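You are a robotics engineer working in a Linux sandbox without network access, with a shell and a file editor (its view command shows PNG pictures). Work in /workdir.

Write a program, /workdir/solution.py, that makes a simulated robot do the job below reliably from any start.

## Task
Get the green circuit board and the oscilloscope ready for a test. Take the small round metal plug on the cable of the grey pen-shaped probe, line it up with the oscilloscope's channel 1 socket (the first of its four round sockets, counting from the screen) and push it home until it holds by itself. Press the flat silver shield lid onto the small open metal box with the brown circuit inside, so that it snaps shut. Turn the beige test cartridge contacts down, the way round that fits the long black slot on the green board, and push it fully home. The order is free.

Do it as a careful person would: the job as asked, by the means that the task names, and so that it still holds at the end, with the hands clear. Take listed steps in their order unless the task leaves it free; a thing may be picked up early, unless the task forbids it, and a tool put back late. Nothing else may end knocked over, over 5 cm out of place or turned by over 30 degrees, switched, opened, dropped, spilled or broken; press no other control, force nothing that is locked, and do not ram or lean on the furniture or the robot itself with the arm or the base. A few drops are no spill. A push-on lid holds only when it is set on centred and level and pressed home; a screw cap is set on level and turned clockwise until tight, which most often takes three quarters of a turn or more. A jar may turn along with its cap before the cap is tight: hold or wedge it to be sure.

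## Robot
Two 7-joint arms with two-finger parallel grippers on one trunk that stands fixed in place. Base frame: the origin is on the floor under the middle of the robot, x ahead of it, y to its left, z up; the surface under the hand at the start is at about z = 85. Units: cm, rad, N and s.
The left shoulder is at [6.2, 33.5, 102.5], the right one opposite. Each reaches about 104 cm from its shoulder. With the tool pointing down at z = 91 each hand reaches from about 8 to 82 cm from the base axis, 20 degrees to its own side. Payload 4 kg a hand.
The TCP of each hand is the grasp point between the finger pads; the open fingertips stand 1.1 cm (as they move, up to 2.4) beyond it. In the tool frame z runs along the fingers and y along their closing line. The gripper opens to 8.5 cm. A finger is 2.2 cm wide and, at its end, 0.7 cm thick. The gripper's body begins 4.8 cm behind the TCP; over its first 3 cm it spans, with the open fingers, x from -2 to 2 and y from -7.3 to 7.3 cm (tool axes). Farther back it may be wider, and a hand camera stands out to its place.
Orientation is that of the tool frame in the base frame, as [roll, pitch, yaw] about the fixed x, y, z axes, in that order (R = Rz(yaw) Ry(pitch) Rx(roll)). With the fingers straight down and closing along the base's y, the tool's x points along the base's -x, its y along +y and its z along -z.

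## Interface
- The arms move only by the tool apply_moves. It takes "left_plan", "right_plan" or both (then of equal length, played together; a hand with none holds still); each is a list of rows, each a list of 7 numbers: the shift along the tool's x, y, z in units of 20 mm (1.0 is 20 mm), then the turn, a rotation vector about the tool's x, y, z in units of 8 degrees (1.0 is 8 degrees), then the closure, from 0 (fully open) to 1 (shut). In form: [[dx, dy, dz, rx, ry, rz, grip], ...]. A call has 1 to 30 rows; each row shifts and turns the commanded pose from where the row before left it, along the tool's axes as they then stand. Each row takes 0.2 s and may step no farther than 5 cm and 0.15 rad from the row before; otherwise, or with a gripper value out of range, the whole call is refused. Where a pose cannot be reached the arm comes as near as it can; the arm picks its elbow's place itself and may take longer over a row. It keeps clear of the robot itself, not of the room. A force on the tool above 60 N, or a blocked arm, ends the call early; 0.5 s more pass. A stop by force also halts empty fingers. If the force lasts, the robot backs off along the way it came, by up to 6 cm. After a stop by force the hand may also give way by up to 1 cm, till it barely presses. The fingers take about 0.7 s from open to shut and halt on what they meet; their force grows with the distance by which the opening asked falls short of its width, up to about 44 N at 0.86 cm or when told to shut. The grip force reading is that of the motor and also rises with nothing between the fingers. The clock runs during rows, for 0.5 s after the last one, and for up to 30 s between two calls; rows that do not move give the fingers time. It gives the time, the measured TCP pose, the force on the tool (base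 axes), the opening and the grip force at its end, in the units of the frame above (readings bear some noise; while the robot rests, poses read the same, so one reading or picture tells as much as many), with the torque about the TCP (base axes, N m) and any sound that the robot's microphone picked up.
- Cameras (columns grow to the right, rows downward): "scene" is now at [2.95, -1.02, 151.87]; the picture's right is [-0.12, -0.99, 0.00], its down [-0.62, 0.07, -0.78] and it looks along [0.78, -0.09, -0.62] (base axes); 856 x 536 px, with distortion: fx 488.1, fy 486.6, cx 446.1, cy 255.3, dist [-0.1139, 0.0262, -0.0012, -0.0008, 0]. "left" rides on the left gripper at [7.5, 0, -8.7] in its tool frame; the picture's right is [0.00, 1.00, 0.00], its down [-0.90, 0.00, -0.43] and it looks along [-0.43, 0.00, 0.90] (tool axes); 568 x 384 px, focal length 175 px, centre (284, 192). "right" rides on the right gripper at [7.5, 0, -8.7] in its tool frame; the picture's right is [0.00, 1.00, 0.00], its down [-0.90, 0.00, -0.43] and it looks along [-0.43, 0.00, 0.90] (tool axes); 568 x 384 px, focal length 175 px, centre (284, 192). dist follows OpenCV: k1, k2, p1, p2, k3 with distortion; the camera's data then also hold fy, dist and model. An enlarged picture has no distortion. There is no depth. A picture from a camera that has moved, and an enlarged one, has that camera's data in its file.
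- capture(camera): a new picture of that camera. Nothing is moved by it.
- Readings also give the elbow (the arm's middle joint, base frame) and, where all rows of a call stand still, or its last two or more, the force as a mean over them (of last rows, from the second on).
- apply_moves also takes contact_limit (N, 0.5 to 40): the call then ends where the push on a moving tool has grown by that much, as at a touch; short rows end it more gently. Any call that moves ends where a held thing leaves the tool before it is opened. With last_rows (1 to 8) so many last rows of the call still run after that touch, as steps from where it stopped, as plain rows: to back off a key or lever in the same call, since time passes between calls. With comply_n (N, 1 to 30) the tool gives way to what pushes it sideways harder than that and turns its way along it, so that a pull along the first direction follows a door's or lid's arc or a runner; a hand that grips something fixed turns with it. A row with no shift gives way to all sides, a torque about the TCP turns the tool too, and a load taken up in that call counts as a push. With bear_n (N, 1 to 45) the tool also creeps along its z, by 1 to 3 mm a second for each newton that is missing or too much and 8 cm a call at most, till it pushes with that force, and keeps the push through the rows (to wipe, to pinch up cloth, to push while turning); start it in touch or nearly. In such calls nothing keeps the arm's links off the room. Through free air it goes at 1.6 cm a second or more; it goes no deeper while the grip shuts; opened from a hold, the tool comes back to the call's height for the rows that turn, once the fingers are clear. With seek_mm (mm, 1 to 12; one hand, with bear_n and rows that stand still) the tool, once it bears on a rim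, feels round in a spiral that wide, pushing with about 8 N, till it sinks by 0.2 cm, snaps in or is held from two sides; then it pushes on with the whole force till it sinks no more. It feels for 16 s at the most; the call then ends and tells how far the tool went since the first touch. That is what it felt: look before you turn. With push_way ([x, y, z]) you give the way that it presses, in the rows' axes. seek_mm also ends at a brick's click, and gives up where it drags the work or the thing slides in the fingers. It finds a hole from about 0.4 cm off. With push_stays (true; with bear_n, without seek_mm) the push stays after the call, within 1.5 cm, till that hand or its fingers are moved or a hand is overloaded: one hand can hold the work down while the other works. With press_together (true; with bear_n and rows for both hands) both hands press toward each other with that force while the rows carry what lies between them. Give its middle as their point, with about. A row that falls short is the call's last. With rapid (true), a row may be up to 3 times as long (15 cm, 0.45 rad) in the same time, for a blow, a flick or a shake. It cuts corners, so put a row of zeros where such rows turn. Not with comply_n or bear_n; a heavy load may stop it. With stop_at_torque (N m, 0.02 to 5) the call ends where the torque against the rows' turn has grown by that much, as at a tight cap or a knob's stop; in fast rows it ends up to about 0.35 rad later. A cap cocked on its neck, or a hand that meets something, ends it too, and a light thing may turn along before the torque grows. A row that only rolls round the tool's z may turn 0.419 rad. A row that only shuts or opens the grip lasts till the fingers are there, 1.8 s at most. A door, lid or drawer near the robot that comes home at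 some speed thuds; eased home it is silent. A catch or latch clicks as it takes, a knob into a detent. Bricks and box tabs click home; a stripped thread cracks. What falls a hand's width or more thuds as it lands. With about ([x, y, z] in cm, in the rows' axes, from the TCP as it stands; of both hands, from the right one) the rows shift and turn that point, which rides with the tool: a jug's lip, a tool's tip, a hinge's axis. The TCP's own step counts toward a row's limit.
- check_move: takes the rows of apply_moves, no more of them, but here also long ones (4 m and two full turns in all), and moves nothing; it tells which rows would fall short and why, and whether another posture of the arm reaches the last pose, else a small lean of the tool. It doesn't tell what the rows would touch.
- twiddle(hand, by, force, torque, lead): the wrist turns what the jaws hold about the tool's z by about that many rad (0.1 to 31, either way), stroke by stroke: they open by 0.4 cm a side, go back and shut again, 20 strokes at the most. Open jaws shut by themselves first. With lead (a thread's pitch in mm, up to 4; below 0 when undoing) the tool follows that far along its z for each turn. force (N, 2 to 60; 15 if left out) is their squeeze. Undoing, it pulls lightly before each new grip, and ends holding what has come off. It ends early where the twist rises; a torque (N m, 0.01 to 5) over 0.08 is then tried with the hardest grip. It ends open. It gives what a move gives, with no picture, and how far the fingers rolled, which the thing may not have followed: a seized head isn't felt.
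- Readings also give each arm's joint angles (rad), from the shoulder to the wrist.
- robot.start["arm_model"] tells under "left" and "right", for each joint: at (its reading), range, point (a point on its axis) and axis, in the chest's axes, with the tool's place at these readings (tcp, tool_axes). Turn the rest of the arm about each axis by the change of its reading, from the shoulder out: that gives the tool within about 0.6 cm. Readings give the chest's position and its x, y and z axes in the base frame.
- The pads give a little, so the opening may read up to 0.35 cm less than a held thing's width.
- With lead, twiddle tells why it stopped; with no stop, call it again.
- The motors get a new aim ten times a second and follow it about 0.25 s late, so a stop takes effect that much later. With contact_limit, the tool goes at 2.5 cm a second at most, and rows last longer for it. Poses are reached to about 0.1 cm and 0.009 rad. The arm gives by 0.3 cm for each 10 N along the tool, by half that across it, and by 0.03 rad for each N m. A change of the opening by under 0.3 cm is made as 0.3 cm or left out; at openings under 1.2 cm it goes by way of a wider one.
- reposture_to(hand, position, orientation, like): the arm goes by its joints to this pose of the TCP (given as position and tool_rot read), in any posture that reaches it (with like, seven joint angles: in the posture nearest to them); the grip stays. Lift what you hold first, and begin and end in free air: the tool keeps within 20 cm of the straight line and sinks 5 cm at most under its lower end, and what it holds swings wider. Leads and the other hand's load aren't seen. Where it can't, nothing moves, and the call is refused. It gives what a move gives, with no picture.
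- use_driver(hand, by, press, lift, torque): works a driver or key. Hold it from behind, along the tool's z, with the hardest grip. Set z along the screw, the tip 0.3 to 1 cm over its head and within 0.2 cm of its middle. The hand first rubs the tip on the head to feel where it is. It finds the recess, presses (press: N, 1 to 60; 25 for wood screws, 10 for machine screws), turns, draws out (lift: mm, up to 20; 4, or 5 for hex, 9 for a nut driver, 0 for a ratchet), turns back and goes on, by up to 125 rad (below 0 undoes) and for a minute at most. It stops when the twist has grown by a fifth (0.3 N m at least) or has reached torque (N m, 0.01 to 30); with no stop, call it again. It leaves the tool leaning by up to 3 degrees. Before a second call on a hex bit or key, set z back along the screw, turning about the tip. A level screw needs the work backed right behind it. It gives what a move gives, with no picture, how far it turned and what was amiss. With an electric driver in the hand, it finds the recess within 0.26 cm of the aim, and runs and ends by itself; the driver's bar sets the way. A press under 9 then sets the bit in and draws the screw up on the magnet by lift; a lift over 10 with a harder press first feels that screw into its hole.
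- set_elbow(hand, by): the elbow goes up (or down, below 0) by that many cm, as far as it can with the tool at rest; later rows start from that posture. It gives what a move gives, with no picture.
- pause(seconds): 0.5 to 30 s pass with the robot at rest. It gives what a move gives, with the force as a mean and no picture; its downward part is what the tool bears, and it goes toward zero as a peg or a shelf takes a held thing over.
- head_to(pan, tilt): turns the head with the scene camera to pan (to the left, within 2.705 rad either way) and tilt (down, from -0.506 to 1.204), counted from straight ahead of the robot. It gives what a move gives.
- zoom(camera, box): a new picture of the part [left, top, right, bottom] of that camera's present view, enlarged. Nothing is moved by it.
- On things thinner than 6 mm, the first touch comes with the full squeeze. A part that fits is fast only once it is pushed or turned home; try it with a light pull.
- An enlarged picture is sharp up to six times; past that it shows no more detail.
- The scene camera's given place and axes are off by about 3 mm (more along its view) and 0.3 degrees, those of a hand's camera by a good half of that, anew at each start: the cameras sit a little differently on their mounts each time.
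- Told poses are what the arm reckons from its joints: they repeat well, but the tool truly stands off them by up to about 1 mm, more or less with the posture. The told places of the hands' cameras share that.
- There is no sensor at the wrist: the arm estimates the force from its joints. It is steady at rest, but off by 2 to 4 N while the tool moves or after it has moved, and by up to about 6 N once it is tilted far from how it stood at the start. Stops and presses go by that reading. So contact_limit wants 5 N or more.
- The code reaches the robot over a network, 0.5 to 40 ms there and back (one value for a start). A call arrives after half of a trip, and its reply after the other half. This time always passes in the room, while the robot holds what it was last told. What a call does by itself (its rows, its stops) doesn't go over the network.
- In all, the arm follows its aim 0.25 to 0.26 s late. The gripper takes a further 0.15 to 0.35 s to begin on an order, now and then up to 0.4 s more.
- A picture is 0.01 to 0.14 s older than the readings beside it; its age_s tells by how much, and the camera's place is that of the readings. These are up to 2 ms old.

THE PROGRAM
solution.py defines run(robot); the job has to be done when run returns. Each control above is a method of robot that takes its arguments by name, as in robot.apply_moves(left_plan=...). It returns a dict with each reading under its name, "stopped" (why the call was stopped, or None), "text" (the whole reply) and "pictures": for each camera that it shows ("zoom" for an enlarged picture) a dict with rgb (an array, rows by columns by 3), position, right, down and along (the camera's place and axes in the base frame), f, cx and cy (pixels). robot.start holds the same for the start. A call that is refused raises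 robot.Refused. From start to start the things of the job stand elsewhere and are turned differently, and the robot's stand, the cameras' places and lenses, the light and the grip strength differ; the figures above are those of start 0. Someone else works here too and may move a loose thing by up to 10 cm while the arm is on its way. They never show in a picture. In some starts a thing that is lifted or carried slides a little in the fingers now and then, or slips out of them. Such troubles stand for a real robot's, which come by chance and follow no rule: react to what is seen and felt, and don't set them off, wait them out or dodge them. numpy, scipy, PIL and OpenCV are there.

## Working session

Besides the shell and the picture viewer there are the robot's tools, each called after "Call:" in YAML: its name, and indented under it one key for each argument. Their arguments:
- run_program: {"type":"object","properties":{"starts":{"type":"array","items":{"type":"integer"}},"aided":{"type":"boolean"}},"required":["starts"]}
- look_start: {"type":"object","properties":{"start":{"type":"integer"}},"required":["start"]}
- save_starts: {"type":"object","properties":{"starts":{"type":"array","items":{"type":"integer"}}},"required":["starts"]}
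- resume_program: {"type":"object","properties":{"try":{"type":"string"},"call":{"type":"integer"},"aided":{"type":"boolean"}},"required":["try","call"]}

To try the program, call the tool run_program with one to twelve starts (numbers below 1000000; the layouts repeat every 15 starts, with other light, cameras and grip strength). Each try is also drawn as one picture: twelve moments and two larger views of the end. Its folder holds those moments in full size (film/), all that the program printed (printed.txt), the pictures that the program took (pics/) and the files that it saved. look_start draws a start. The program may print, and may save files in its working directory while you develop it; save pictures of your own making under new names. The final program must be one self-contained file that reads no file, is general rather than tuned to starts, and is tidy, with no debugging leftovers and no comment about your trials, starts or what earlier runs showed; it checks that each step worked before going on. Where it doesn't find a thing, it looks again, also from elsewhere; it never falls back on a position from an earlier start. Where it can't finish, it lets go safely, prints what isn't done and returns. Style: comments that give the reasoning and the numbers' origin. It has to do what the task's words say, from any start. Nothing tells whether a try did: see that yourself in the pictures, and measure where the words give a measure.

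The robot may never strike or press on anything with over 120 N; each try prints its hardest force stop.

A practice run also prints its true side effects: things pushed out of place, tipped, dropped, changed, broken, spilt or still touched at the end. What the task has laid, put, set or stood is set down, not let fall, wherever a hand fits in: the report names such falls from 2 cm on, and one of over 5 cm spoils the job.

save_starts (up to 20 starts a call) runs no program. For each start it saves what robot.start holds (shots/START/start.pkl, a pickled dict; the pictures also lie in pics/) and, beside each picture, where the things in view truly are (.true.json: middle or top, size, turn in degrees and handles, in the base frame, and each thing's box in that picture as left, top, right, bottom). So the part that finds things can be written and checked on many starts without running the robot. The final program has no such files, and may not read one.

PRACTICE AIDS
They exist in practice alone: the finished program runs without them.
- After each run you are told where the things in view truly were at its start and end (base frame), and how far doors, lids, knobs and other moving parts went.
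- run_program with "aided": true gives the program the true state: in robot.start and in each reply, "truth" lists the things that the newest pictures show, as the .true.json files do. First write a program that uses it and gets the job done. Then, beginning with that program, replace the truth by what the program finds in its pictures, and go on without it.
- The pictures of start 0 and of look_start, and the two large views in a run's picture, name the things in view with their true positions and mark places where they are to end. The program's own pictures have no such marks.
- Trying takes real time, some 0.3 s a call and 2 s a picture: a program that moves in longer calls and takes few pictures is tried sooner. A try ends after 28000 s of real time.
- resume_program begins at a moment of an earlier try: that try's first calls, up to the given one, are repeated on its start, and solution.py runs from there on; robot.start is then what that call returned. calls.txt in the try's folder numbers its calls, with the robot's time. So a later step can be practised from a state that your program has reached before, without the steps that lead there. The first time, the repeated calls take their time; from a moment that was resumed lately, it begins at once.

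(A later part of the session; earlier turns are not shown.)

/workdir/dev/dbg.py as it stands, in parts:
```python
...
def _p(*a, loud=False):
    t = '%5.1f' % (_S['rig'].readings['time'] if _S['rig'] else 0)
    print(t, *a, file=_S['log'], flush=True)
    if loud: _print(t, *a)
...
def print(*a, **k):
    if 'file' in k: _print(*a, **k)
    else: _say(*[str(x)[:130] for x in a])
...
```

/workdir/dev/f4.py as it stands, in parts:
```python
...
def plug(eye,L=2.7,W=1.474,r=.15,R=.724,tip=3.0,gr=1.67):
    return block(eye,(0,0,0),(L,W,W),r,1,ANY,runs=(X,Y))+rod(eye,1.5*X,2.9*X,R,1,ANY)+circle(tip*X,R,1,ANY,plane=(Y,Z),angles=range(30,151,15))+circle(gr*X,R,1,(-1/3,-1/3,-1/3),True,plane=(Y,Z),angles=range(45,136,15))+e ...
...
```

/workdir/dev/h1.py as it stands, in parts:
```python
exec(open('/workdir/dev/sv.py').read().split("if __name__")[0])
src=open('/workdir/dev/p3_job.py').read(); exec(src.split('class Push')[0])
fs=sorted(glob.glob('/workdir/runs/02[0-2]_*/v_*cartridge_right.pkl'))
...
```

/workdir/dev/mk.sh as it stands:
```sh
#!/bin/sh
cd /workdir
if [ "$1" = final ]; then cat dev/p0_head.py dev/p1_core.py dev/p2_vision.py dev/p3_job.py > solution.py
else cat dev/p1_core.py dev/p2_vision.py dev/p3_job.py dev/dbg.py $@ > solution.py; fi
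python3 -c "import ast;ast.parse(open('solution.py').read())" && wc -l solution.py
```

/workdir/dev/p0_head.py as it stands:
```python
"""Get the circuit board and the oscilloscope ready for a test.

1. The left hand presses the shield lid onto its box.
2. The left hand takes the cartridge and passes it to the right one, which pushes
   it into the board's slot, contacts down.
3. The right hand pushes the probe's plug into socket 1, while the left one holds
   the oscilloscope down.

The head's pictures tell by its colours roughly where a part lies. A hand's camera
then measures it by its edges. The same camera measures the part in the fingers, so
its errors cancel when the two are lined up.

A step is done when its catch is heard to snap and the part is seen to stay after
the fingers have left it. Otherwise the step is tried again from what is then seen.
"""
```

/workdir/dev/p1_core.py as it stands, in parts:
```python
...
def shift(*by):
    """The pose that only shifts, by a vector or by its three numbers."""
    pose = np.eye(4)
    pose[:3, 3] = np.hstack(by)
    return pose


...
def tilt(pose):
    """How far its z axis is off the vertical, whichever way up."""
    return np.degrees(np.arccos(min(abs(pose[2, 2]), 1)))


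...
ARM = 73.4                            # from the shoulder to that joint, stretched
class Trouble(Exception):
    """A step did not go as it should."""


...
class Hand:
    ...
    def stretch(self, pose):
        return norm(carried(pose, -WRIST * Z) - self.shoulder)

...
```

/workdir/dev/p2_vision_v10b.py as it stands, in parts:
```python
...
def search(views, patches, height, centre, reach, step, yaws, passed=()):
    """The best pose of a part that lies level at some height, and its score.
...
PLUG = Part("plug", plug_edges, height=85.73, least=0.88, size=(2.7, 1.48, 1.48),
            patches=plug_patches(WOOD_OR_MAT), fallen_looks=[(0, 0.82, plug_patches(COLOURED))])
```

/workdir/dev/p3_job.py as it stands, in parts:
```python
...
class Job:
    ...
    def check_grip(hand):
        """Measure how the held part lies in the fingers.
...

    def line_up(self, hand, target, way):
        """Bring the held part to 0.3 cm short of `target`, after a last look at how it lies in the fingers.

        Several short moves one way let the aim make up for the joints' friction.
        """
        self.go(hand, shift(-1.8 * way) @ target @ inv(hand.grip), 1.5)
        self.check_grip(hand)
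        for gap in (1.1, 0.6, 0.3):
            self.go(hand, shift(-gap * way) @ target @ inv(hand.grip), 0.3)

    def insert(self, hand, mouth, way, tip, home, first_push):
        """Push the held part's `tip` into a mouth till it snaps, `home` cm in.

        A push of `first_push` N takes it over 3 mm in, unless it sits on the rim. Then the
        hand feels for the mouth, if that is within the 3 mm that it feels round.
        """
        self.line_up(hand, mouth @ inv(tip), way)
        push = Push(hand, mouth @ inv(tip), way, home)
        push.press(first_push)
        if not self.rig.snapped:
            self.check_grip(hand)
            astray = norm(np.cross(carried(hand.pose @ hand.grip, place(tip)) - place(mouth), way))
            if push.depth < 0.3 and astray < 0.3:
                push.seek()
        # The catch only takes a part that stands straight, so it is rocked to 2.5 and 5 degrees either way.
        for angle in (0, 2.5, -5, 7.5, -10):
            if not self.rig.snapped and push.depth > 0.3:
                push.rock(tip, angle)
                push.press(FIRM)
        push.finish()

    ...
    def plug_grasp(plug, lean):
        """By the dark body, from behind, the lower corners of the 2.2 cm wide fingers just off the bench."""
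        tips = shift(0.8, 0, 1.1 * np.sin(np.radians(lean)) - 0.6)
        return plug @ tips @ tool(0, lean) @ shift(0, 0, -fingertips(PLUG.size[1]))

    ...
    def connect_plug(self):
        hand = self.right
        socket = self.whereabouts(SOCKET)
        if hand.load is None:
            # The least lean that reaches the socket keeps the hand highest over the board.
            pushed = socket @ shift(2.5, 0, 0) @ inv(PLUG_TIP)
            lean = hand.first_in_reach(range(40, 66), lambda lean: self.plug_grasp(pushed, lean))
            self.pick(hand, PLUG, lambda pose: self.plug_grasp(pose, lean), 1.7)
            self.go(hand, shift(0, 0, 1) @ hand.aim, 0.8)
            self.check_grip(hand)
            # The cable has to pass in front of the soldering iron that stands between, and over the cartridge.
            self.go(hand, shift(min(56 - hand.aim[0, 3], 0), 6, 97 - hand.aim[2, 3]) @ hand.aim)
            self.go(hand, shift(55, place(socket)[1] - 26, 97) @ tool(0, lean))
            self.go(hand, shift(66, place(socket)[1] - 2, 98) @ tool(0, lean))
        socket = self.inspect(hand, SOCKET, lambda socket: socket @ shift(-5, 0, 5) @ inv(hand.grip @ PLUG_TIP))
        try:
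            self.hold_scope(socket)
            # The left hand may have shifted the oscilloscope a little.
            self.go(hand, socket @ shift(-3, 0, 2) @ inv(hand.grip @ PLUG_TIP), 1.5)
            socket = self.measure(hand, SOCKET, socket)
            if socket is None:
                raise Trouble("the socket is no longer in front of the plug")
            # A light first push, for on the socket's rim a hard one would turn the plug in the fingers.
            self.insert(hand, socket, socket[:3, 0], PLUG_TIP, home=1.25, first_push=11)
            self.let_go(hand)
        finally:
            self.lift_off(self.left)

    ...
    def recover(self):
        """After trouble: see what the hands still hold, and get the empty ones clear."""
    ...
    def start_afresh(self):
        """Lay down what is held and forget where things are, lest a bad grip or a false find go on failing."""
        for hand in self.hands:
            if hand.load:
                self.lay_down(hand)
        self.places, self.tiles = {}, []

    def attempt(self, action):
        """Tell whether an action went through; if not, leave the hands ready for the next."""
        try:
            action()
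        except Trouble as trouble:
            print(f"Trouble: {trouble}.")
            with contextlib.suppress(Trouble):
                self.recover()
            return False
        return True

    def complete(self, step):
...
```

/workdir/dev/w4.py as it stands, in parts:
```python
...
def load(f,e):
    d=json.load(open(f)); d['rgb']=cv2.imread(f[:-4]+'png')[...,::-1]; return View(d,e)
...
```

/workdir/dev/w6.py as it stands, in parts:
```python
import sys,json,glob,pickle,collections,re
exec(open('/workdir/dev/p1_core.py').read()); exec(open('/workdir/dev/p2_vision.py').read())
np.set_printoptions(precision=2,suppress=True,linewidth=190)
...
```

```bash
cd /workdir; cp dev/final_v11.py solution.py; r=$(ls -d runs/*_start152 | tail -1); echo $r; sed -n '/locate plug/,$p' $r/log.txt | cut -c1-210 | head -120
```

```text
runs/048_start152
280.2 locate plug head [ 69.9  -58.2   85.73   2.     1.  ] [0.99]
289.2 locate plug v44 [ 70.4  -59.    85.73   2.     1.  ] [0.98]
289.2 measure plug v45 [ 70.45 -59.04  85.69  -0.19   0.  ] match [0.97]
292.0 measure plug v46 [ 70.47 -59.02  85.71  -0.19   0.  ] match [0.97]
297.0   call 208 STOP stopped in row 8 (right hand): the force on the tool changed by as much as was asked; the  []
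299.1   J 210 apply_moves [-32.  43.  -2.  93. -69.  20.  92.] elbow [ 30. -48. 133.] tcp [ 69.7 -59.   87.6] F [ 2.   0.2 -2.1]
299.1 seize plug call 210 opening 1.52 grip 37.5 F [ 2.   0.2 -2.1] tcp z 87.58 in tool [-0.65 -0.03  1.91]
300.2   J 211 apply_moves [-31.  42.   0.  93. -67.  21.  89.] elbow [ 30. -48. 134.] tcp [ 69.6 -59.1  88.7] F [ 1.   1.1 -2.3]
300.2 grip right plug v47 [0.03 0.02 0.02] [ 0.05 -0.33 -0.07] match 0.94 4 open 1.52
302.2   J 213 apply_moves [-36.  19.  -2. 116. -66.  22.  91.] elbow [ 16. -41. 142.] tcp [ 56. -53.  97.] F [ 0.7  1.5 -1.7]
305.1   J 214 apply_moves [ 54.  14.  46. 127. -43.   3.  30.] elbow [ 13. -25. 143.] tcp [ 55. -25.  97.] F [-0.7  1.3 -1.4]
307.3   J 215 apply_moves [ 75.  49.  69.  87. -45.  35.  -2.] elbow [ 15.  -2. 130.] tcp [66. -1. 98.] F [0.4 0.  0. ]
308.8   J 216 apply_moves [ 55.  61.  66.  56. -47.  48.  -9.] elbow [ 28.  -3. 122.] tcp [79.2  1.1 98. ] F [ 1.   0.2 -1.3]
309.9   J 217 apply_moves [ 54.  63.  64.  56. -47.  45.  -9.] elbow [ 29.  -3. 121.] tcp [80.3  1.  95.2] F [-1.8  0.2 -1.2]
309.9 locate socket v48 [89.9   0.8  88.25  0.    1.  ] [0.67]
309.9 measure socket v49 [89.86  0.77 88.21 -0.24  0.  ] match [0.99]
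312.2   J 220 apply_moves [ 54.  63.  64.  56. -47.  45.  -9.] elbow [ 29.  -3. 121.] tcp [80.3  1.  95.1] F [-1.9  0.3 -1.3]
317.4   J 221 reposture_to [ 54.  63.  64.  56. -47.  45.  -9.] elbow [ 29.  -3. 121.] tcp [80.3  1.  95.1] F [-1.3  0.6 -1.6]
317.4 unfold left [-103.  -10.  -43.   94.  -12.   85.   30.] [-1. 20. -1. 71.  1. 88.  0.] 5.2 s
321.0   J 222 apply_moves [ 54.  63.  64.  56. -47.  45.  -9.] elbow [ 29.  -3. 121.] tcp [80.3  1.  95.1] F [-0.3  0.5 -0.5]
322.7   J 223 apply_moves [ 54.  63.  64.  56. -47.  45.  -9.] elbow [ 29.  -3. 121.] tcp [80.3  1.  95.1] F [-0.4  1.3 -0.6]
325.5   call 224 STOP stopped in row 11 (left hand): the force on the tool changed by as much as was asked; the  []
325.5   J 224 apply_moves [ 54.  63.  64.  56. -47.  45.  -9.] elbow [ 29.  -3. 121.] tcp [80.3  1.  95.1] F [-0.8  0.8 -0.2]
326.8   J 225 apply_moves [ 54.  63.  64.  56. -47.  45.  -9.] elbow [ 29.  -3. 121.] tcp [80.3  1.  95.2] F [-0.9  0.8 -0.2]
328.9   J 226 apply_moves [ 50.  67.  63.  50. -48.  44. -11.] elbow [ 32.  -3. 118.] tcp [83.   0.8 92. ] F [ 1.6 -0.9 -0.7]
328.9 measure socket v50 [89.86  0.77 88.18 -0.19  0.  ] match [0.93]
330.1   J 228 apply_moves [ 49.  70.  62.  47. -48.  44. -12.] elbow [ 33.  -4. 116.] tcp [84.2  0.8 90. ] F [1.1 1.2 0.4]
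330.1 SLID right plug v51 [-0.18 -0.01  0.32] [-0.11  8.02  0.16] match 0.94 71 open 1.48
335.6   J 230 apply_moves [ 38.  73.  61.  24. -47.  63. -20.] elbow [ 38.  -9. 114.] tcp [85.3  0.7 90.5] F [ 0.6  0.8 -0.4]
336.8   J 231 apply_moves [ 36.  74.  61.  19. -47.  65. -21.] elbow [ 39. -10. 113.] tcp [85.8  0.7 90.4] F [ 0.3  1.3 -1. ]
337.7   J 232 apply_moves [ 35.  75.  61.  16. -46.  66. -22.] elbow [ 40. -11. 113.] tcp [86.   0.8 90.5] F [ 1.3  0.3 -1.7]
337.7 lined up plug call 232 [-0.29  0.01 -0.01 -0.02  0.22  0.12] twist -23 strain 1.00 lean 33 q7 -22
338.8   J 233 apply_moves [ 32.  76.  62.  10. -46.  68. -25.] elbow [ 41. -12. 112.] tcp [86.4  0.8 90.5] F [-1.2  0.6 -1.2]
338.8    push d 0.04 [ 0.04 -0.04  0.02 -0.02  0.16 -0.22] F [-2.5  0.3  0.5] left F [-0.1  1.  25.6]
340.0   J 234 apply_moves [ 29.  78.  62.   2. -47.  72. -29.] elbow [ 42. -14. 111.] tcp [86.6  0.8 90.6] F [-5.2 -1.7 -0.8]
340.0    push d 0.27 [ 0.27 -0.01  0.03 -0.02  0.22 -0.33] F [-6.5 -2.   0.9] left F [ 0.4  0.8 25.4]
341.1   J 235 apply_moves [ 29.  78.  63.   2. -46.  72. -29.] elbow [ 43. -14. 111.] tcp [86.7  0.8 90.5] F [-6.   0.3 -1.1]
341.1    push d 0.38 [ 0.38 -0.02 -0.01 -0.17 -0.07 -0.26] F [-7.3  0.   0.6] left F [ 0.5  0.8 25.4]
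342.1   J 236 apply_moves [ 29.  78.  62.   1. -47.  72. -28.] elbow [ 43. -14. 111.] tcp [86.8  0.8 90.5] F [-7.8 -2.1 -0.9]
342.1    push d 0.42 [ 0.42 -0.02 -0.01  0.17  0.16  0.08] F [-9.1 -2.4  0.8] left F [ 0.6  0.7 25.4]
342.9   call 237   ['right hand out of reach, approached as far as the arm can: row 1 (row 1: joint 4 at its end (1 is at the shoulder); short by 0.3 cm and 0.0 rad)']
342.9   J 237 apply_moves [ 29.  78.  62.   1. -47.  72. -28.] elbow [ 43. -14. 111.] tcp [86.8  0.8 90.5] F [-7.7 -2.2 -0.9]
342.9    push d 0.42 [ 0.42 -0.02 -0.01  0.17  0.16  0.08] F [-9.  -2.5  0.8] left F [ 0.7  0.8 25.5]
343.8   J 238 apply_moves [ 29.  78.  62.   1. -47.  72. -28.] elbow [ 43. -14. 111.] tcp [86.8  0.7 90.5] F [-8.5 -2.2 -0.9]
343.8    push d 0.42 [ 0.42 -0.02  0.01  0.17  0.16  0.19] F [-9.8 -2.5  0.8] left F [ 0.7  0.8 25.3]
343.8 grip right plug v52 [ 0.04 -0.01 -0.09] [ 0.11 -0.39 -0.16] match 1.00 4 open 1.48
344.9   J 240 apply_moves [ 29.  78.  62.   1. -47.  72. -28.] elbow [ 43. -14. 111.] tcp [86.8  0.7 90.5] F [-8.6 -2.2 -1. ]
344.9    push d 0.41 [ 0.41 -0.01  0.08  0.17  0.55  0.39] F [-9.9 -2.5  0.7] left F [ 0.6  0.8 25.4]
346.5   J 241 apply_moves [ 29.  78.  62.   1. -47.  72. -28.] elbow [ 43. -14. 111.] tcp [86.8  0.8 90.5] F [-11.4  -1.8  -0.4]
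346.5    push d 0.46 [ 0.46 -0.    0.1   0.22  0.43  0.31] F [-12.7  -2.1   1.3] left F [ 0.9  0.7 25.3]
347.2   call 242   ['right hand out of reach, approached as far as the arm can: row 1 (row 1: joint 4 at its end (1 is at the shoulder); short by 0.4 cm and 0.0 rad)']
347.2   J 242 apply_moves [ 29.  78.  62.   1. -47.  72. -28.] elbow [ 43. -14. 111.] tcp [86.8  0.8 90.5] F [-11.5  -1.8  -0.5]
347.2    push d 0.46 [ 0.46 -0.    0.1   0.22  0.43  0.31] F [-12.8  -2.1   1.2] left F [ 0.9  0.6 25.3]
348.4   J 243 apply_moves [ 29.  78.  62.   1. -47.  71. -28.] elbow [ 43. -14. 111.] tcp [87.   0.7 90.5] F [-14.7  -1.1   0. ]
348.4    push d 0.70 [ 0.7  -0.02  0.08  0.08  0.03  0.38] F [-16.   -1.4   1.7] left F [ 2.3  0.4 25. ]
349.1   call 244   ['right hand out of reach, approached as far as the arm can: row 1 (row 1: joint 4 at its end (1 is at the shoulder); short by 0.4 cm and 0.0 rad)']
349.1   J 244 apply_moves [ 29.  78.  62.   1. -47.  71. -28.] elbow [ 43. -14. 111.] tcp [87.   0.7 90.5] F [-14.6  -1.1  -0.1]
349.1    push d 0.70 [ 0.7  -0.03  0.08  0.08  0.03  0.38] F [-15.9  -1.4   1.6] left F [ 2.3  0.4 25. ]
350.4   J 245 apply_moves [ 29.  78.  63.   2. -48.  70. -28.] elbow [ 43. -14. 111.] tcp [87.4  0.7 90.5] F [-14.2  -1.2  -0.8]
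350.4    push d 1.04 [ 1.04 -0.04  0.08  0.6  -0.25  0.51] F [-15.5  -1.5   0.9] left F [ 3.6 -0.3 24.7]
351.1   call 246   ['right hand out of reach, approached as far as the arm can: row 1 (row 1: joint 4 at its end (1 is at the shoulder); short by 0.4 cm and 0.0 rad)']
351.1   J 246 apply_moves [ 29.  78.  63.   2. -48.  70. -28.] elbow [ 43. -14. 111.] tcp [87.4  0.7 90.5] F [-14.2  -1.2  -0.9]
351.1    push d 1.04 [ 1.04 -0.05  0.07  0.5  -0.25  0.44] F [-15.5  -1.5   0.8] left F [ 3.6 -0.4 24.5]
352.3   call 247   ['heard: snap']
352.3   J 247 apply_moves [ 28.  78.  63.   2. -48.  70. -28.] elbow [ 43. -14. 110.] tcp [87.6  0.7 90.5] F [-14.8   0.1   0.7]
352.3    push d 1.27 [ 1.27 -0.04  0.11  0.84 -0.48  0.72] F [-16.1  -0.2   2.4] left F [ 3.6 -0.3 24.5]
353.4   J 248 apply_moves [ 33.  76.  63.  13. -49.  65. -23.] elbow [ 41. -12. 112.] tcp [87.6  0.6 90.4] F [-0.8  3.1 -1.8]
353.4    push d 1.27 [ 1.27 -0.04  0.1   0.97 -1.06  0.83] F [-2.1  2.8 -0.1] left F [ 2.7 -0.1 24.8]
354.6   J 249 apply_moves [ 32.  77.  64.   9. -49.  67. -25.] elbow [ 42. -12. 111.] tcp [87.6  0.4 90.4] F [ 0.3  1.8 -0.8]
356.1 DONE plug call 251 by sight moved [-0.02  0.01  0.01  0.03  1.09 -0.1 ] match 0.94 at [88.14  0.7  88.24]
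367.2 #258 All three steps are done.
367.2 most turned shoulder left 175 [-55.  50. -74. 107. -19.  55.  91.]
367.2 most turned shoulder right 215 [ 75.  49.  69.  87. -45.  35.  -2.]
```

```bash
cd /workdir; python3 - <<'E'
import glob,re,numpy as np,collections
rows=[]
for r in sorted(glob.glob('/workdir/runs/0[2-4]*_start*')):
    try: log=open(r+'/log.txt').read()
    except Exception: continue
    if 'STAGED' in log: continue
    s=int(r.split('start')[1]); n=r.split('/')[-1][:3]
    m=re.search(r'lined up plug.*strain ([\d.]+) lean (\d+)',log)
    if not m: continue
    pre=log[:m.start()]
    g=re.findall(r'(SLID|grip) right plug v\d+ \[([^\]]*)\] \[([^\]]*)\]',pre)
    turn=sum(float(x[2].split()[1]) for x in g)
    sock=re.findall(r'measure socket v\d+ \[([^\]]*)\]',pre)[-1].split()
    rows.append((n,s,round(float(sock[1])),turn,float(m[1]),int(m[2]),'out of reach' in log[m.start():],'plug did not snap' in log))
print(len(rows))
by=collections.defaultdict(list)
for x in rows: by[x[2]].append(x)
for k,v in sorted(by.items()):
    t=np.array([x[3] for x in v]); print('socket y',k,len(v),'lean',np.median([x[5] for x in v]),'strain median',np.median([x[4] for x in v]),'turn pct',np.percentile(t,[0,10,50,90,100]).round(1),'reach',sum(x[6] for x in v),'no snap',sum(x[7] for x in v))
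for x in rows:
    if abs(x[3])>3 or x[6] or x[7]: print(x)
E
```

```text
80
socket y -4 3 lean 39.0 strain median 0.78 turn pct [-0.   0.1  0.7  0.8  0.8] reach 0 no snap 0
socket y 1 12 lean 42.0 strain median 0.83 turn pct [0.4 0.5 1.  7.1 7.7] reach 1 no snap 0
socket y 6 53 lean 48.0 strain median 0.84 turn pct [-6.5  0.2  0.7  1.6  7. ] reach 1 no snap 2
socket y 11 12 lean 57.0 strain median 0.84 turn pct [-1.9 -0.   1.   2.4  6.6] reach 0 no snap 1
('021', 43, 6, 3.37, 0.92, 44, False, False)
('026', 79, 6, -6.4799999999999995, 0.75, 55, False, True)
('030', 97, 6, 1.57, 0.82, 50, False, True)
('044', 1001, 11, -0.11000000000000001, 0.87, 56, False, True)
('044', 1050, 6, 7.03, 0.98, 40, True, False)
('044', 131, 11, 6.59, 0.91, 52, False, False)
('045', 1010, 1, 7.6499999999999995, 0.94, 36, False, False)
('048', 152, 1, 7.6899999999999995, 1.0, 33, True, False)
```

```bash
cd /workdir; python3 - <<'E'
p='/workdir/dev/p1_core.py'; s=open(p).read()
old='''    """A step did not go as it should."""
'''
s=s.replace(old,old+'''

class BadGrip(Trouble):
    """The held part has to be laid down and taken anew."""
''')
open(p,'w').write(s)
p='/workdir/dev/p3_job.py'; s=open(p).read()
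def rep(a,b):
    global s
    assert s.count(a)==1,a
    s=s.replace(a,b)
rep('def line_up(self, hand, target, way):','def line_up(self, hand, target, way, home):')
rep('''        self.check_grip(hand)
        for gap in (1.1, 0.6, 0.3):
''','''        self.check_grip(hand)
        if hand.stretch(shift(home * way) @ target @ inv(hand.grip)) > ARM:
            raise BadGrip(f"as the {hand.load.name} lies in the fingers, the arm is too short to push it home")
        for gap in (1.1, 0.6, 0.3):
''')
rep('self.line_up(hand, mouth @ inv(tip), way)','self.line_up(hand, mouth @ inv(tip), way, home)')
rep('''            # The least lean that reaches the socket keeps the hand highest over the board.
''','''            # More lean reaches farther, but from 48 degrees on it brings the hand ever nearer to the board.
''')
rep('range(40, 66), lambda lean: self.plug_grasp(pushed, lean)','range(48, 66), lambda lean: self.plug_grasp(pushed, lean)')
rep('''            with contextlib.suppress(Trouble):
                self.recover()
''','''            with contextlib.suppress(Trouble):
                self.recover()
                if isinstance(trouble, BadGrip):
                    self.start_afresh()
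''')
open(p,'w').write(s)
E
cat > dev/inj10.py <<'E'

# ---- dev: on some starts the plug is first taken with too little lean, as if it had turned in the fingers
import os
_N = int(os.getcwd().split('start')[-1]) if 'start' in os.getcwd() else -1
_LESS = {2002: 11, 2003: 14, 2004: 9, 2005: 13, 2006: 10, 2008: 9}.get(_N, 0)
_pick = Job.pick
def pick(self, hand, part, grasp, gap):
    global _LESS
    if part is PLUG and _LESS:
        lean = tilt(grasp(np.eye(4))) - _LESS; _LESS = 0; _p('STAGED lean', lean)
        return _pick(self, hand, part, lambda pose: self.plug_grasp(pose, lean), gap)
    return _pick(self, hand, part, grasp, gap)
Job.pick = pick
E
sh dev/mk.sh dev/inj10.py; python3 -c "
for s in (2002,2003,2004,2005,2006,2008,152,143,2012,2018): print(s,s%15)"
```

```text
1575 solution.py
2002 7
2003 8
2004 9
2005 10
2006 11
2008 13
152 2
143 8
2012 2
2018 8
```

```bash
cd /workdir; sed -i 's/2008: 9}/2008: 9, 2014: 10}/' dev/inj10.py; sh dev/mk.sh dev/inj10.py
```

```text
1575 solution.py
```

Call:
run_program:
  starts: [2002,2003,2005,2008,2014,2012,2018,2015]

```text
start 2002: the program ran to its end; ended at 484 s after 317 calls; force stops 0; side effects: main board was pushed out of place; scrap tin was pushed out of place; black wire was pushed out of place; red wire was pushed out of place; white wire was pushed out of place; picture: runs/049_start2002/film.png
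truly, at the start (base frame, cm): probe plug middle [71.3, -54.0, 85.7], turned -90.0 degrees; oscilloscope middle [96.7, 7.8, 94.3], turned -90.0 degrees; modulator box middle [51.4, 37.1, 86.4], turned -51.0 degrees; circuit board middle [66.7, 5.6, 86.3], turned -90.0 degrees; scrap tin middle [48.5, -14.0, 87.0], turned -90.0 degrees
truly, at the end (base frame, cm): probe plug middle [89.1, 5.8, 88.4], turned -91.0 degrees; oscilloscope middle [97.0, 7.9, 94.3], turned -88.0 degrees; modulator box middle [51.4, 37.0, 86.4], turned -51.0 degrees; circuit board middle [49.1, 1.3, 86.3], turned -105.0 degrees; frequency button middle [91.1, 22.0, 98.4], slid to -0.0 (shut 0.0, open 0.2); peak volts button middle [91.1, 22.0, 96.4], slid to -0.0 (shut 0.0, open 0.2); trace up button middle [91.1, 22.0, 94.4], slid to -0.0 (shut 0.0, open 0.2); auto button middle [91.7, -2.3, 99.2], slid to -0.0 (shut 0.0, open 0.2); volts knob middle [91.1, 1.1, 94.0], turned to -0.0 degrees (shut 0.0, open 270.0); run stop button middle [91.8, -5.7, 99.2], slid to -0.0 (shut 0.0, open 0.2); power connector middle [65.9, 16.2, 86.2], turned 91.0 degrees; timebase knob middle [91.2, -2.7, 94.0], turned to -0.0 degrees (shut 0.0, open 270.0); oscilloscope power button middle [91.2, 20.6, 88.0], slid to -0.0 (shut 0.0, open 0.2); trigger level knob middle [91.3, -6.2, 94.0], turned to 135.0 degrees (shut 0.0, open 270.0); spent carbon filter middle [95.3, 34.2, 102.4], turned -90.0 degrees; pulled capacitor middle [59.8, 19.8, 85.5], turned -178.0 degrees
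truly, parts that move: reset button slides from 0 (shut) to 2 (open) mm: -0 at the start, -0 to -0 on the way, -0 at the end; board power switch slides from 0 (shut) to 5 (open) mm: 0 at the start, 0 to 0 on the way, 0 at the end; channel switch slides from 0 (shut) to 4 (open) mm: 0 at the start, 0 to 0 on the way, 0 at the end; output button slides from 0 (shut) to 2 (open) mm: -0 at the start, -0 to -0 on the way, -0 at the end; voltage dial turns from 0 (shut) to 270 (open) degrees: 0 at the start, 0 to 0 on the way, 0 at the end; power supply switch turns from 0 (shut) to 24 (open) degrees: -0 at the start, -0 to -0 on the way, -0 at the end; volts knob turns from 0 (shut) to 270 (open) degrees: 0 at the start, 0 to 0 on the way, -0 at the end; timebase knob turns from 0 (shut) to 270 (open) degrees: 0 at the start, 0 to 0 on the way, -0 at the end
 53.4 #39 Trouble: stopped in row 10 (left hand): the held thing left the tool; the commanded pose is now the measured one.
 81.7 #60 Trouble: stopped in row 8 (left hand): the held thing left the tool; the commanded pose is now the measured one.
106.3 #78 Trouble: stopped in row 3 (left hand): the held thing left the tool; the commanded pose is now the measured one.
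315.3 #213 Trouble: as the plug lies in the fingers, the arm is too short to push it home.
385.3 #249 Trouble: the plug is no longer under the hand.
483.9 #317 All three steps are done.

start 2003: the program ran to its end; ended at 237 s after 159 calls; force stops 0; side effects: none; picture: runs/049_start2003/film.png
truly, at the start (base frame, cm): probe plug middle [71.3, -64.0, 85.7], turned -90.0 degrees; oscilloscope middle [96.6, -2.2, 94.3], turned -90.0 degrees; modulator box middle [47.7, 23.2, 86.4], turned 67.0 degrees; circuit board middle [66.7, -4.4, 86.3], turned -90.0 degrees; scrap tin middle [48.5, -24.0, 87.0], turned -90.0 degrees
truly, at the end (base frame, cm): probe plug middle [88.7, -4.1, 88.3], turned -91.0 degrees; oscilloscope middle [96.8, -2.2, 94.3], turned -90.0 degrees; modulator box middle [47.8, 23.2, 86.4], turned 67.0 degrees; circuit board middle [66.8, -4.4, 86.3], turned -90.0 degrees; frequency button middle [91.1, 12.0, 98.4], slid to -0.0 (shut 0.0, open 0.2); peak volts button middle [91.1, 12.0, 96.4], slid to -0.0 (shut 0.0, open 0.2); trace up button middle [91.1, 12.0, 94.4], slid to -0.0 (shut 0.0, open 0.2); auto button middle [91.3, -12.3, 99.2], slid to -0.0 (shut 0.0, open 0.2); trace down button middle [91.1, 12.0, 92.4], slid to -0.0 (shut 0.0, open 0.2); volts knob middle [90.7, -8.9, 94.0], turned to 0.0 degrees (shut 0.0, open 270.0); test cartridge middle [60.2, -5.1, 89.9], turned -90.0 degrees; run stop button middle [91.4, -15.7, 99.2], slid to -0.0 (shut 0.0, open 0.2); timebase knob middle [90.8, -12.7, 94.0], turned to 0.0 degrees (shut 0.0, open 270.0); trigger level knob middle [90.8, -16.2, 94.0], turned to 135.0 degrees (shut 0.0, open 270.0); oscilloscope power button middle [91.2,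 10.6, 88.0], slid to -0.0 (shut 0.0, open 0.2); wire middle [72.0, 9.6, 85.4]
truly, parts that move: channel switch slides from 0 (shut) to 4 (open) mm: 0 at the start, 0 to 0 on the way, 0 at the end; reset button slides from 0 (shut) to 2 (open) mm: -0 at the start, -0 to -0 on the way, -0 at the end; board power switch slides from 0 (shut) to 5 (open) mm: 0 at the start, 0 to 0 on the way, 0 at the end; voltage dial turns from 0 (shut) to 270 (open) degrees: 0 at the start, 0 to 0 on the way, 0 at the end; extractor switch turns from 0 (shut) to 24 (open) degrees: -0 at the start, -0 to -0 on the way, -0 at the end; output button slides from 0 (shut) to 2 (open) mm: -0 at the start, -0 to -0 on the way, -0 at the end; volts knob turns from 0 (shut) to 270 (open) degrees: 0 at the start, 0 to 0 on the way, 0 at the end; timebase knob turns from 0 (shut) to 270 (open) degrees: 0 at the start, 0 to 0 on the way, 0 at the end
236.9 #159 All three steps are done.

start 2005: the program ran to its end; ended at 338 s after 223 calls; force stops 0; side effects: none; picture: runs/049_start2005/film.png
truly, at the start (base frame, cm): probe plug middle [71.3, -49.0, 85.7], turned -90.0 degrees; oscilloscope middle [96.7, 12.8, 94.3], turned -90.0 degrees; modulator box middle [63.7, 36.0, 86.4], turned 104.0 degrees; circuit board middle [66.7, 10.6, 86.3], turned -90.0 degrees; scrap tin middle [48.5, -9.0, 87.0], turned -90.0 degrees; board power switch middle [56.6, 18.3, 87.3], slid to 0.0 (shut 0.0, open 0.5)
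truly, at the end (base frame, cm): probe plug middle [89.0, 10.9, 88.3], turned -90.0 degrees; oscilloscope middle [97.0, 12.9, 94.3], turned -89.0 degrees; modulator box middle [63.8, 36.0, 86.4], turned 104.0 degrees; circuit board middle [66.7, 10.6, 86.3], turned -90.0 degrees; frequency button middle [91.1, 27.0, 98.4], slid to -0.0 (shut 0.0, open 0.2); peak volts button middle [91.1, 27.0, 96.4], slid to -0.0 (shut 0.0, open 0.2); test cartridge middle [60.2, 9.8, 89.9], turned -90.0 degrees; trace up button middle [91.1, 27.0, 94.4], slid to -0.0 (shut 0.0, open 0.2); auto button middle [91.6, 2.7, 99.2], slid to -0.0 (shut 0.0, open 0.2); volts knob middle [91.0, 6.1, 94.0], turned to 0.0 degrees (shut 0.0, open 270.0); run stop button middle [91.7, -0.7, 99.2], slid to -0.0 (shut 0.0, open 0.2); timebase knob middle [91.1, 2.3, 94.0], turned to 0.0 degrees (shut 0.0, open 270.0); board power switch middle [56.7, 18.3, 87.3], slid to 0.0 (shut 0.0, open 0.5); reset button middle [56.6, 3.3, 86.7], slid to -0.0 (shut 0.0, open 0.2); wire middle [72.0, 24.5, 85.4]; wire middle [71.4, 24.7, 85.4]
truly, parts that move: board power switch slides from 0 (shut) to 5 (open) mm: 0 at the start, 0 to 0 on the way, 0 at the end; reset button slides from 0 (shut) to 2 (open) mm: -0 at the start, -0 to -0 on the way, -0 at the end; channel switch slides from 0 (shut) to 4 (open) mm: 0 at the start, 0 to 0 on the way, 0 at the end; output button slides from 0 (shut) to 2 (open) mm: -0 at the start, -0 to -0 on the way, -0 at the end; voltage dial turns from 0 (shut) to 270 (open) degrees: 0 at the start, 0 to 0 on the way, 0 at the end; extractor switch turns from 0 (shut) to 24 (open) degrees: -0 at the start, -0 to -0 on the way, -0 at the end; auto button slides from 0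 (shut) to 2 (open) mm: -0 at the start, -0 to -0 on the way, -0 at the end; volts knob turns from 0 (shut) to 270 (open) degrees: 0 at the start, 0 to 0 on the way, 0 at the end
203.3 #142 Trouble: as the plug lies in the fingers, the arm is too short to push it home.
338.2 #223 All three steps are done.

start 2008: the program ran to its end; ended at 336 s after 219 calls; force stops 0; side effects: none; picture: runs/049_start2008/film.png
truly, at the start (base frame, cm): probe plug middle [71.3, -54.0, 85.7], turned -90.0 degrees; oscilloscope middle [96.7, 7.8, 94.3], turned -90.0 degrees; modulator box middle [59.2, 32.5, 86.4], turned -175.0 degrees; circuit board middle [71.4, 6.0, 86.3], turned 2.0 degrees; power connector middle [51.0, 14.4, 86.2], turned -166.0 degrees; scrap tin middle [48.5, -14.0, 87.0], turned -90.0 degrees; wire middle [56.2, 10.2, 85.4]; wire middle [56.9, 10.5, 85.4]; wire middle [57.3, 10.9, 85.4]; wire middle [57.2, 10.3, 85.4]
truly, at the end (base frame, cm): probe plug middle [88.9, 5.8, 88.3], turned -91.0 degrees; oscilloscope middle [96.9, 7.9, 94.3], turned -89.0 degrees; modulator box middle [59.3, 32.5, 86.4], turned -175.0 degrees; circuit board middle [71.4, 6.0, 86.3], turned 2.0 degrees; frequency button middle [91.1, 22.0, 98.4], slid to -0.0 (shut 0.0, open 0.2); test cartridge middle [72.4, -0.5, 89.9], turned 2.0 degrees; peak volts button middle [91.1, 22.0, 96.4], slid to -0.0 (shut 0.0, open 0.2); trace up button middle [91.1, 22.0, 94.4], slid to -0.0 (shut 0.0, open 0.2); auto button middle [91.5, -2.3, 99.2], slid to -0.0 (shut 0.0, open 0.2); trace down button middle [91.1, 22.0, 92.4], slid to -0.0 (shut 0.0, open 0.2); volts knob middle [90.9, 1.1, 94.0], turned to 0.0 degrees (shut 0.0, open 270.0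); run stop button middle [91.6, -5.7, 99.2], slid to -0.0 (shut 0.0, open 0.2); timebase knob middle [91.0, -2.7, 94.0], turned to 0.0 degrees (shut 0.0, open 270.0); oscilloscope power button middle [91.2, 20.6, 88.0], slid to -0.0 (shut 0.0, open 0.2); spent carbon filter middle [95.3, 34.2, 102.4], turned -90.0 degrees; trigger level knob middle [91.0, -6.2, 94.0], turned to 135.0 degrees (shut 0.0, open 270.0)
truly, parts that move: channel switch slides from 0 (shut) to 4 (open) mm: 0 at the start, 0 to 0 on the way, 0 at the end; output button slides from 0 (shut) to 2 (open) mm: -0 at the start, -0 to -0 on the way, -0 at the end; extractor switch turns from 0 (shut) to 24 (open) degrees: -0 at the start, -0 to -0 on the way, -0 at the end; voltage dial turns from 0 (shut) to 270 (open) degrees: 0 at the start, 0 to 0 on the way, 0 at the end; volts knob turns from 0 (shut) to 270 (open) degrees: 0 at the start, 0 to 0 on the way, 0 at the end; timebase knob turns from 0 (shut) to 270 (open) degrees: 0 at the start, 0 to 0 on the way, 0 at the end; run stop button slides from 0 (shut) to 2 (open) mm: -0 at the start, -0 to -0 on the way, -0 at the end; reset button slides from 0 (shut) to 2 (open) mm: -0 at the start, -0 to -0 on the way, -0 at the end
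205.4 #140 Trouble: as the plug lies in the fingers, the arm is too short to push it home.
336.4 #219 All three steps are done.

start 2014: the program ran to its end; ended at 355 s after 224 calls; force stops 0; side effects: none; picture: runs/049_start2014/film.png
truly, at the start (base frame, cm): probe plug middle [71.3, -54.0, 85.7], turned -90.0 degrees; oscilloscope middle [96.7, 7.8, 94.3], turned -90.0 degrees; modulator box middle [47.4, 6.1, 86.4], turned 178.0 degrees; circuit board middle [75.7, 7.9, 86.3], turned 6.0 degrees; scrap tin middle [48.5, -14.0, 87.0], turned -90.0 degrees; power connector middle [54.7, 14.6, 86.2], turned -161.0 degrees
truly, at the end (base frame, cm): probe plug middle [88.8, 5.8, 88.3], turned -90.0 degrees; oscilloscope middle [96.9, 7.8, 94.3], turned -89.0 degrees; modulator box middle [47.4, 6.1, 86.4], turned 178.0 degrees; circuit board middle [75.6, 5.3, 86.3], turned 6.0 degrees; frequency button middle [91.1, 22.0, 98.4], slid to -0.0 (shut 0.0, open 0.2); peak volts button middle [91.1, 22.0, 96.4], slid to -0.0 (shut 0.0, open 0.2); test cartridge middle [77.0, -1.3, 89.9], turned 6.0 degrees; trace up button middle [91.1, 22.0, 94.4], slid to -0.0 (shut 0.0, open 0.2); auto button middle [91.4, -2.3, 99.2], slid to -0.0 (shut 0.0, open 0.2); trace down button middle [91.1, 22.0, 92.4], slid to -0.0 (shut 0.0, open 0.2); volts knob middle [90.8, 1.1, 94.0], turned to 0.0 degrees (shut 0.0, open 270.0); run stop button middle [91.5, -5.7, 99.2], slid to -0.0 (shut 0.0, open 0.2); timebase knob middle [90.9, -2.7, 94.0], turned to 0.0 degrees (shut 0.0, open 270.0); wire middle [61.4, 10.0, 85.5]; wire middle [61.4, 10.6, 85.4]; wire middle [61.2, 10.2, 85.4]
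truly, parts that move: channel switch slides from 0 (shut) to 4 (open) mm: -0 at the start, -0 to -0 on the way, 0 at the end; output button slides from 0 (shut) to 2 (open) mm: -0 at the start, -0 to -0 on the way, -0 at the end; extractor switch turns from 0 (shut) to 24 (open) degrees: -0 at the start, -0 to -0 on the way, -0 at the end; oscilloscope power button slides from 0 (shut) to 2 (open) mm: -0 at the start, -0 to -0 on the way, -0 at the end; voltage dial turns from 0 (shut) to 270 (open) degrees: 0 at the start, 0 to 0 on the way, 0 at the end; volts knob turns from 0 (shut) to 270 (open) degrees: 0 at the start, 0 to 0 on the way, 0 at the end; timebase knob turns from 0 (shut) to 270 (open) degrees: 0 at the start, 0 to 0 on the way, 0 at the end; auto button slides from 0 (shut) to 2 (open) mm: -0 at the start, -0 to -0 on the way, -0 at the end
219.7 #144 Trouble: as the plug lies in the fingers, the arm is too short to push it home.
355.4 #224 All three steps are done.

start 2012: the program ran to its end; ended at 225 s after 158 calls; force stops 0; side effects: none; picture: runs/049_start2012/film.png
truly, at the start (base frame, cm): probe plug middle [71.3, -59.0, 85.7], turned -90.0 degrees; oscilloscope middle [96.7, 2.8, 94.3], turned -90.0 degrees; modulator box middle [63.5, 29.4, 86.4], turned -178.0 degrees; circuit board middle [66.7, 0.6, 86.3], turned -90.0 degrees; scrap tin middle [48.5, -19.0, 87.0], turned -90.0 degrees; reset button middle [56.5, -6.7, 86.7], slid to -0.0 (shut 0.0, open 0.2); pulled capacitor middle [54.6, 11.8, 85.5], turned 105.0 degrees; board power switch middle [56.6, 8.3, 87.3], slid to 0.0 (shut 0.0, open 0.5)
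truly, at the end (base frame, cm): probe plug middle [88.9, 0.8, 88.3], turned -90.0 degrees; oscilloscope middle [96.9, 2.8, 94.3], turned -89.0 degrees; modulator box middle [63.6, 29.4, 86.4], turned -178.0 degrees; circuit board middle [66.7, 0.6, 86.3], turned -90.0 degrees; frequency button middle [91.1, 17.0, 98.4], slid to -0.0 (shut 0.0, open 0.2); peak volts button middle [91.1, 17.0, 96.4], slid to -0.0 (shut 0.0, open 0.2); trace up button middle [91.1, 17.0, 94.4], slid to -0.0 (shut 0.0, open 0.2); test cartridge middle [60.2, -0.2, 89.9], turned -90.0 degrees; auto button middle [91.4, -7.3, 99.2], slid to -0.0 (shut 0.0, open 0.2); volts knob middle [90.8, -3.9, 94.0], turned to 0.0 degrees (shut 0.0, open 270.0); trace down button middle [91.1, 17.0, 92.4], slid to -0.0 (shut 0.0, open 0.2); run stop button middle [91.5, -10.7, 99.2], slid to -0.0 (shut 0.0, open 0.2); timebase knob middle [90.9, -7.7, 94.0], turned to 0.0 degrees (shut 0.0, open 270.0); oscilloscope power button middle [91.2, 15.6, 88.0], slid to -0.0 (shut 0.0, open 0.2); wire middle [72.0, 14.5, 85.4]; wire middle [71.4, 14.7, 85.4]
truly, parts that move: reset button slides from 0 (shut) to 2 (open) mm: -0 at the start, -0 to -0 on the way, -0 at the end; board power switch slides from 0 (shut) to 5 (open) mm: 0 at the start, 0 to 0 on the way, 0 at the end; channel switch slides from 0 (shut) to 4 (open) mm: 0 at the start, 0 to 0 on the way, 0 at the end; output button slides from 0 (shut) to 2 (open) mm: -0 at the start, -0 to -0 on the way, -0 at the end; oscilloscope power button slides from 0 (shut) to 2 (open) mm: -0 at the start, -0 to -0 on the way, -0 at the end; voltage dial turns from 0 (shut) to 270 (open) degrees: 0 at the start, 0 to 0 on the way, 0 at the end; extractor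 switch turns from 0 (shut) to 24 (open) degrees: -0 at the start, -0 to -0 on the way, -0 at the end; volts knob turns from 0 (shut) to 270 (open) degrees: 0 at the start, 0 to 0 on the way, 0 at the end
224.9 #158 All three steps are done.

start 2018: the program ran to its end; ended at 235 s after 161 calls; force stops 0; side effects: none; picture: runs/049_start2018/film.png
truly, at the start (base frame, cm): probe plug middle [71.3, -64.0, 85.7], turned -90.0 degrees; oscilloscope middle [96.6, -2.2, 94.3], turned -90.0 degrees; modulator box middle [47.7, 23.2, 86.4], turned 67.0 degrees; circuit board middle [66.7, -4.4, 86.3], turned -90.0 degrees; scrap tin middle [48.5, -24.0, 87.0], turned -90.0 degrees; reset button middle [56.5, -11.7, 86.7], slid to -0.0 (shut 0.0, open 0.2); pulled capacitor middle [56.0, 9.9, 85.5], turned -56.0 degrees; pulled capacitor middle [54.6, 6.8, 85.5], turned 105.0 degrees; board power switch middle [56.6, 3.3, 87.3], slid to 0.0 (shut 0.0, open 0.5)
truly, at the end (base frame, cm): probe plug middle [88.8, -4.2, 88.3], turned -90.0 degrees; oscilloscope middle [96.9, -2.1, 94.3], turned -89.0 degrees; modulator box middle [47.8, 23.1, 86.4], turned 66.0 degrees; circuit board middle [66.8, -4.4, 86.3], turned -90.0 degrees; frequency button middle [91.1, 12.0, 98.4], slid to -0.0 (shut 0.0, open 0.2); peak volts button middle [91.1, 12.0, 96.4], slid to -0.0 (shut 0.0, open 0.2); trace up button middle [91.1, 12.0, 94.4], slid to -0.0 (shut 0.0, open 0.2); test cartridge middle [60.3, -5.1, 89.9], turned -90.0 degrees; auto button middle [91.5, -12.3, 99.2], slid to -0.0 (shut 0.0, open 0.2); trace down button middle [91.1, 12.0, 92.4], slid to -0.0 (shut 0.0, open 0.2); volts knob middle [90.9, -8.9, 94.0], turned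 to 0.0 degrees (shut 0.0, open 270.0); run stop button middle [91.6, -15.7, 99.2], slid to -0.0 (shut 0.0, open 0.2); timebase knob middle [90.9, -12.7, 94.0], turned to 0.0 degrees (shut 0.0, open 270.0); oscilloscope power button middle [91.1, 10.6, 88.0], slid to -0.0 (shut 0.0, open 0.2); wire middle [72.0, 9.6, 85.4]; wire middle [71.4, 9.7, 85.4]
truly, parts that move: reset button slides from 0 (shut) to 2 (open) mm: -0 at the start, -0 to -0 on the way, -0 at the end; board power switch slides from 0 (shut) to 5 (open) mm: 0 at the start, 0 to 0 on the way, 0 at the end; channel switch slides from 0 (shut) to 4 (open) mm: 0 at the start, 0 to 0 on the way, 0 at the end; frequency button slides from 0 (shut) to 2 (open) mm: -0 at the start, -0 to -0 on the way, -0 at the end; output button slides from 0 (shut) to 2 (open) mm: -0 at the start, -0 to -0 on the way, -0 at the end; voltage dial turns from 0 (shut) to 270 (open) degrees: 0 at the start, 0 to 0 on the way, 0 at the end; extractor switch turns from 0 (shut) to 24 (open) degrees: -0 at the start, -0 to -0 on the way, -0 at the end; oscilloscope power button slides from 0 (shut) to 2 (open) mm: -0 at the start, -0 to -0 on the way, -0 at the end
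234.8 #161 All three steps are done.

start 2015: the program ran to its end; ended at 220 s after 158 calls; force stops 0; side effects: none; picture: runs/049_start2015/film.png
truly, at the start (base frame, cm): probe plug middle [71.3, -59.0, 85.7], turned -90.0 degrees; oscilloscope middle [96.7, 2.8, 94.3], turned -90.0 degrees; modulator box middle [64.0, 28.6, 86.4], turned 46.0 degrees; circuit board middle [66.7, 0.6, 86.3], turned -90.0 degrees; scrap tin middle [48.5, -19.0, 87.0], turned -90.0 degrees; reset button middle [56.5, -6.7, 86.7], slid to -0.0 (shut 0.0, open 0.2); pulled capacitor middle [56.0, 14.9, 85.5], turned -56.0 degrees; board power switch middle [56.6, 8.3, 87.3], slid to 0.0 (shut 0.0, open 0.5)
truly, at the end (base frame, cm): probe plug middle [88.8, 0.8, 88.3], turned -90.0 degrees; oscilloscope middle [96.9, 2.9, 94.3], turned -89.0 degrees; modulator box middle [64.0, 28.6, 86.4], turned 46.0 degrees; circuit board middle [66.7, 0.6, 86.3], turned -90.0 degrees; frequency button middle [91.1, 17.0, 98.4], slid to -0.0 (shut 0.0, open 0.2); peak volts button middle [91.1, 17.0, 96.4], slid to -0.0 (shut 0.0, open 0.2); trace up button middle [91.1, 17.0, 94.4], slid to -0.0 (shut 0.0, open 0.2); test cartridge middle [60.2, -0.2, 89.9], turned -90.0 degrees; auto button middle [91.4, -7.3, 99.2], slid to -0.0 (shut 0.0, open 0.2); trace down button middle [91.1, 17.0, 92.4], slid to -0.0 (shut 0.0, open 0.2); volts knob middle [90.8, -3.9, 94.0], turned to 0.0 degrees (shut 0.0, open 270.0); run stop button middle [91.5, -10.7, 99.2], slid to -0.0 (shut 0.0, open 0.2); timebase knob middle [90.9, -7.7, 94.0], turned to 0.0 degrees (shut 0.0, open 270.0); oscilloscope power button middle [91.2, 15.6, 88.0], slid to -0.0 (shut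 0.0, open 0.2); wire middle [72.0, 14.5, 85.4]; wire middle [71.4, 14.7, 85.4]
truly, parts that move: reset button slides from 0 (shut) to 2 (open) mm: -0 at the start, -0 to -0 on the way, -0 at the end; board power switch slides from 0 (shut) to 5 (open) mm: 0 at the start, 0 to 0 on the way, 0 at the end; channel switch slides from 0 (shut) to 4 (open) mm: 0 at the start, 0 to 0 on the way, 0 at the end; output button slides from 0 (shut) to 2 (open) mm: -0 at the start, -0 to -0 on the way, -0 at the end; oscilloscope power button slides from 0 (shut) to 2 (open) mm: -0 at the start, -0 to -0 on the way, -0 at the end; voltage dial turns from 0 (shut) to 270 (open) degrees: 0 at the start, 0 to 0 on the way, 0 at the end; extractor switch turns from 0 (shut) to 24 (open) degrees: -0 at the start, -0 to -0 on the way, -0 at the end; volts knob turns from 0 (shut) to 270 (open) degrees: 0 at the start, 0 to 0 on the way, 0 at the end
220.2 #158 All three steps are done.
```

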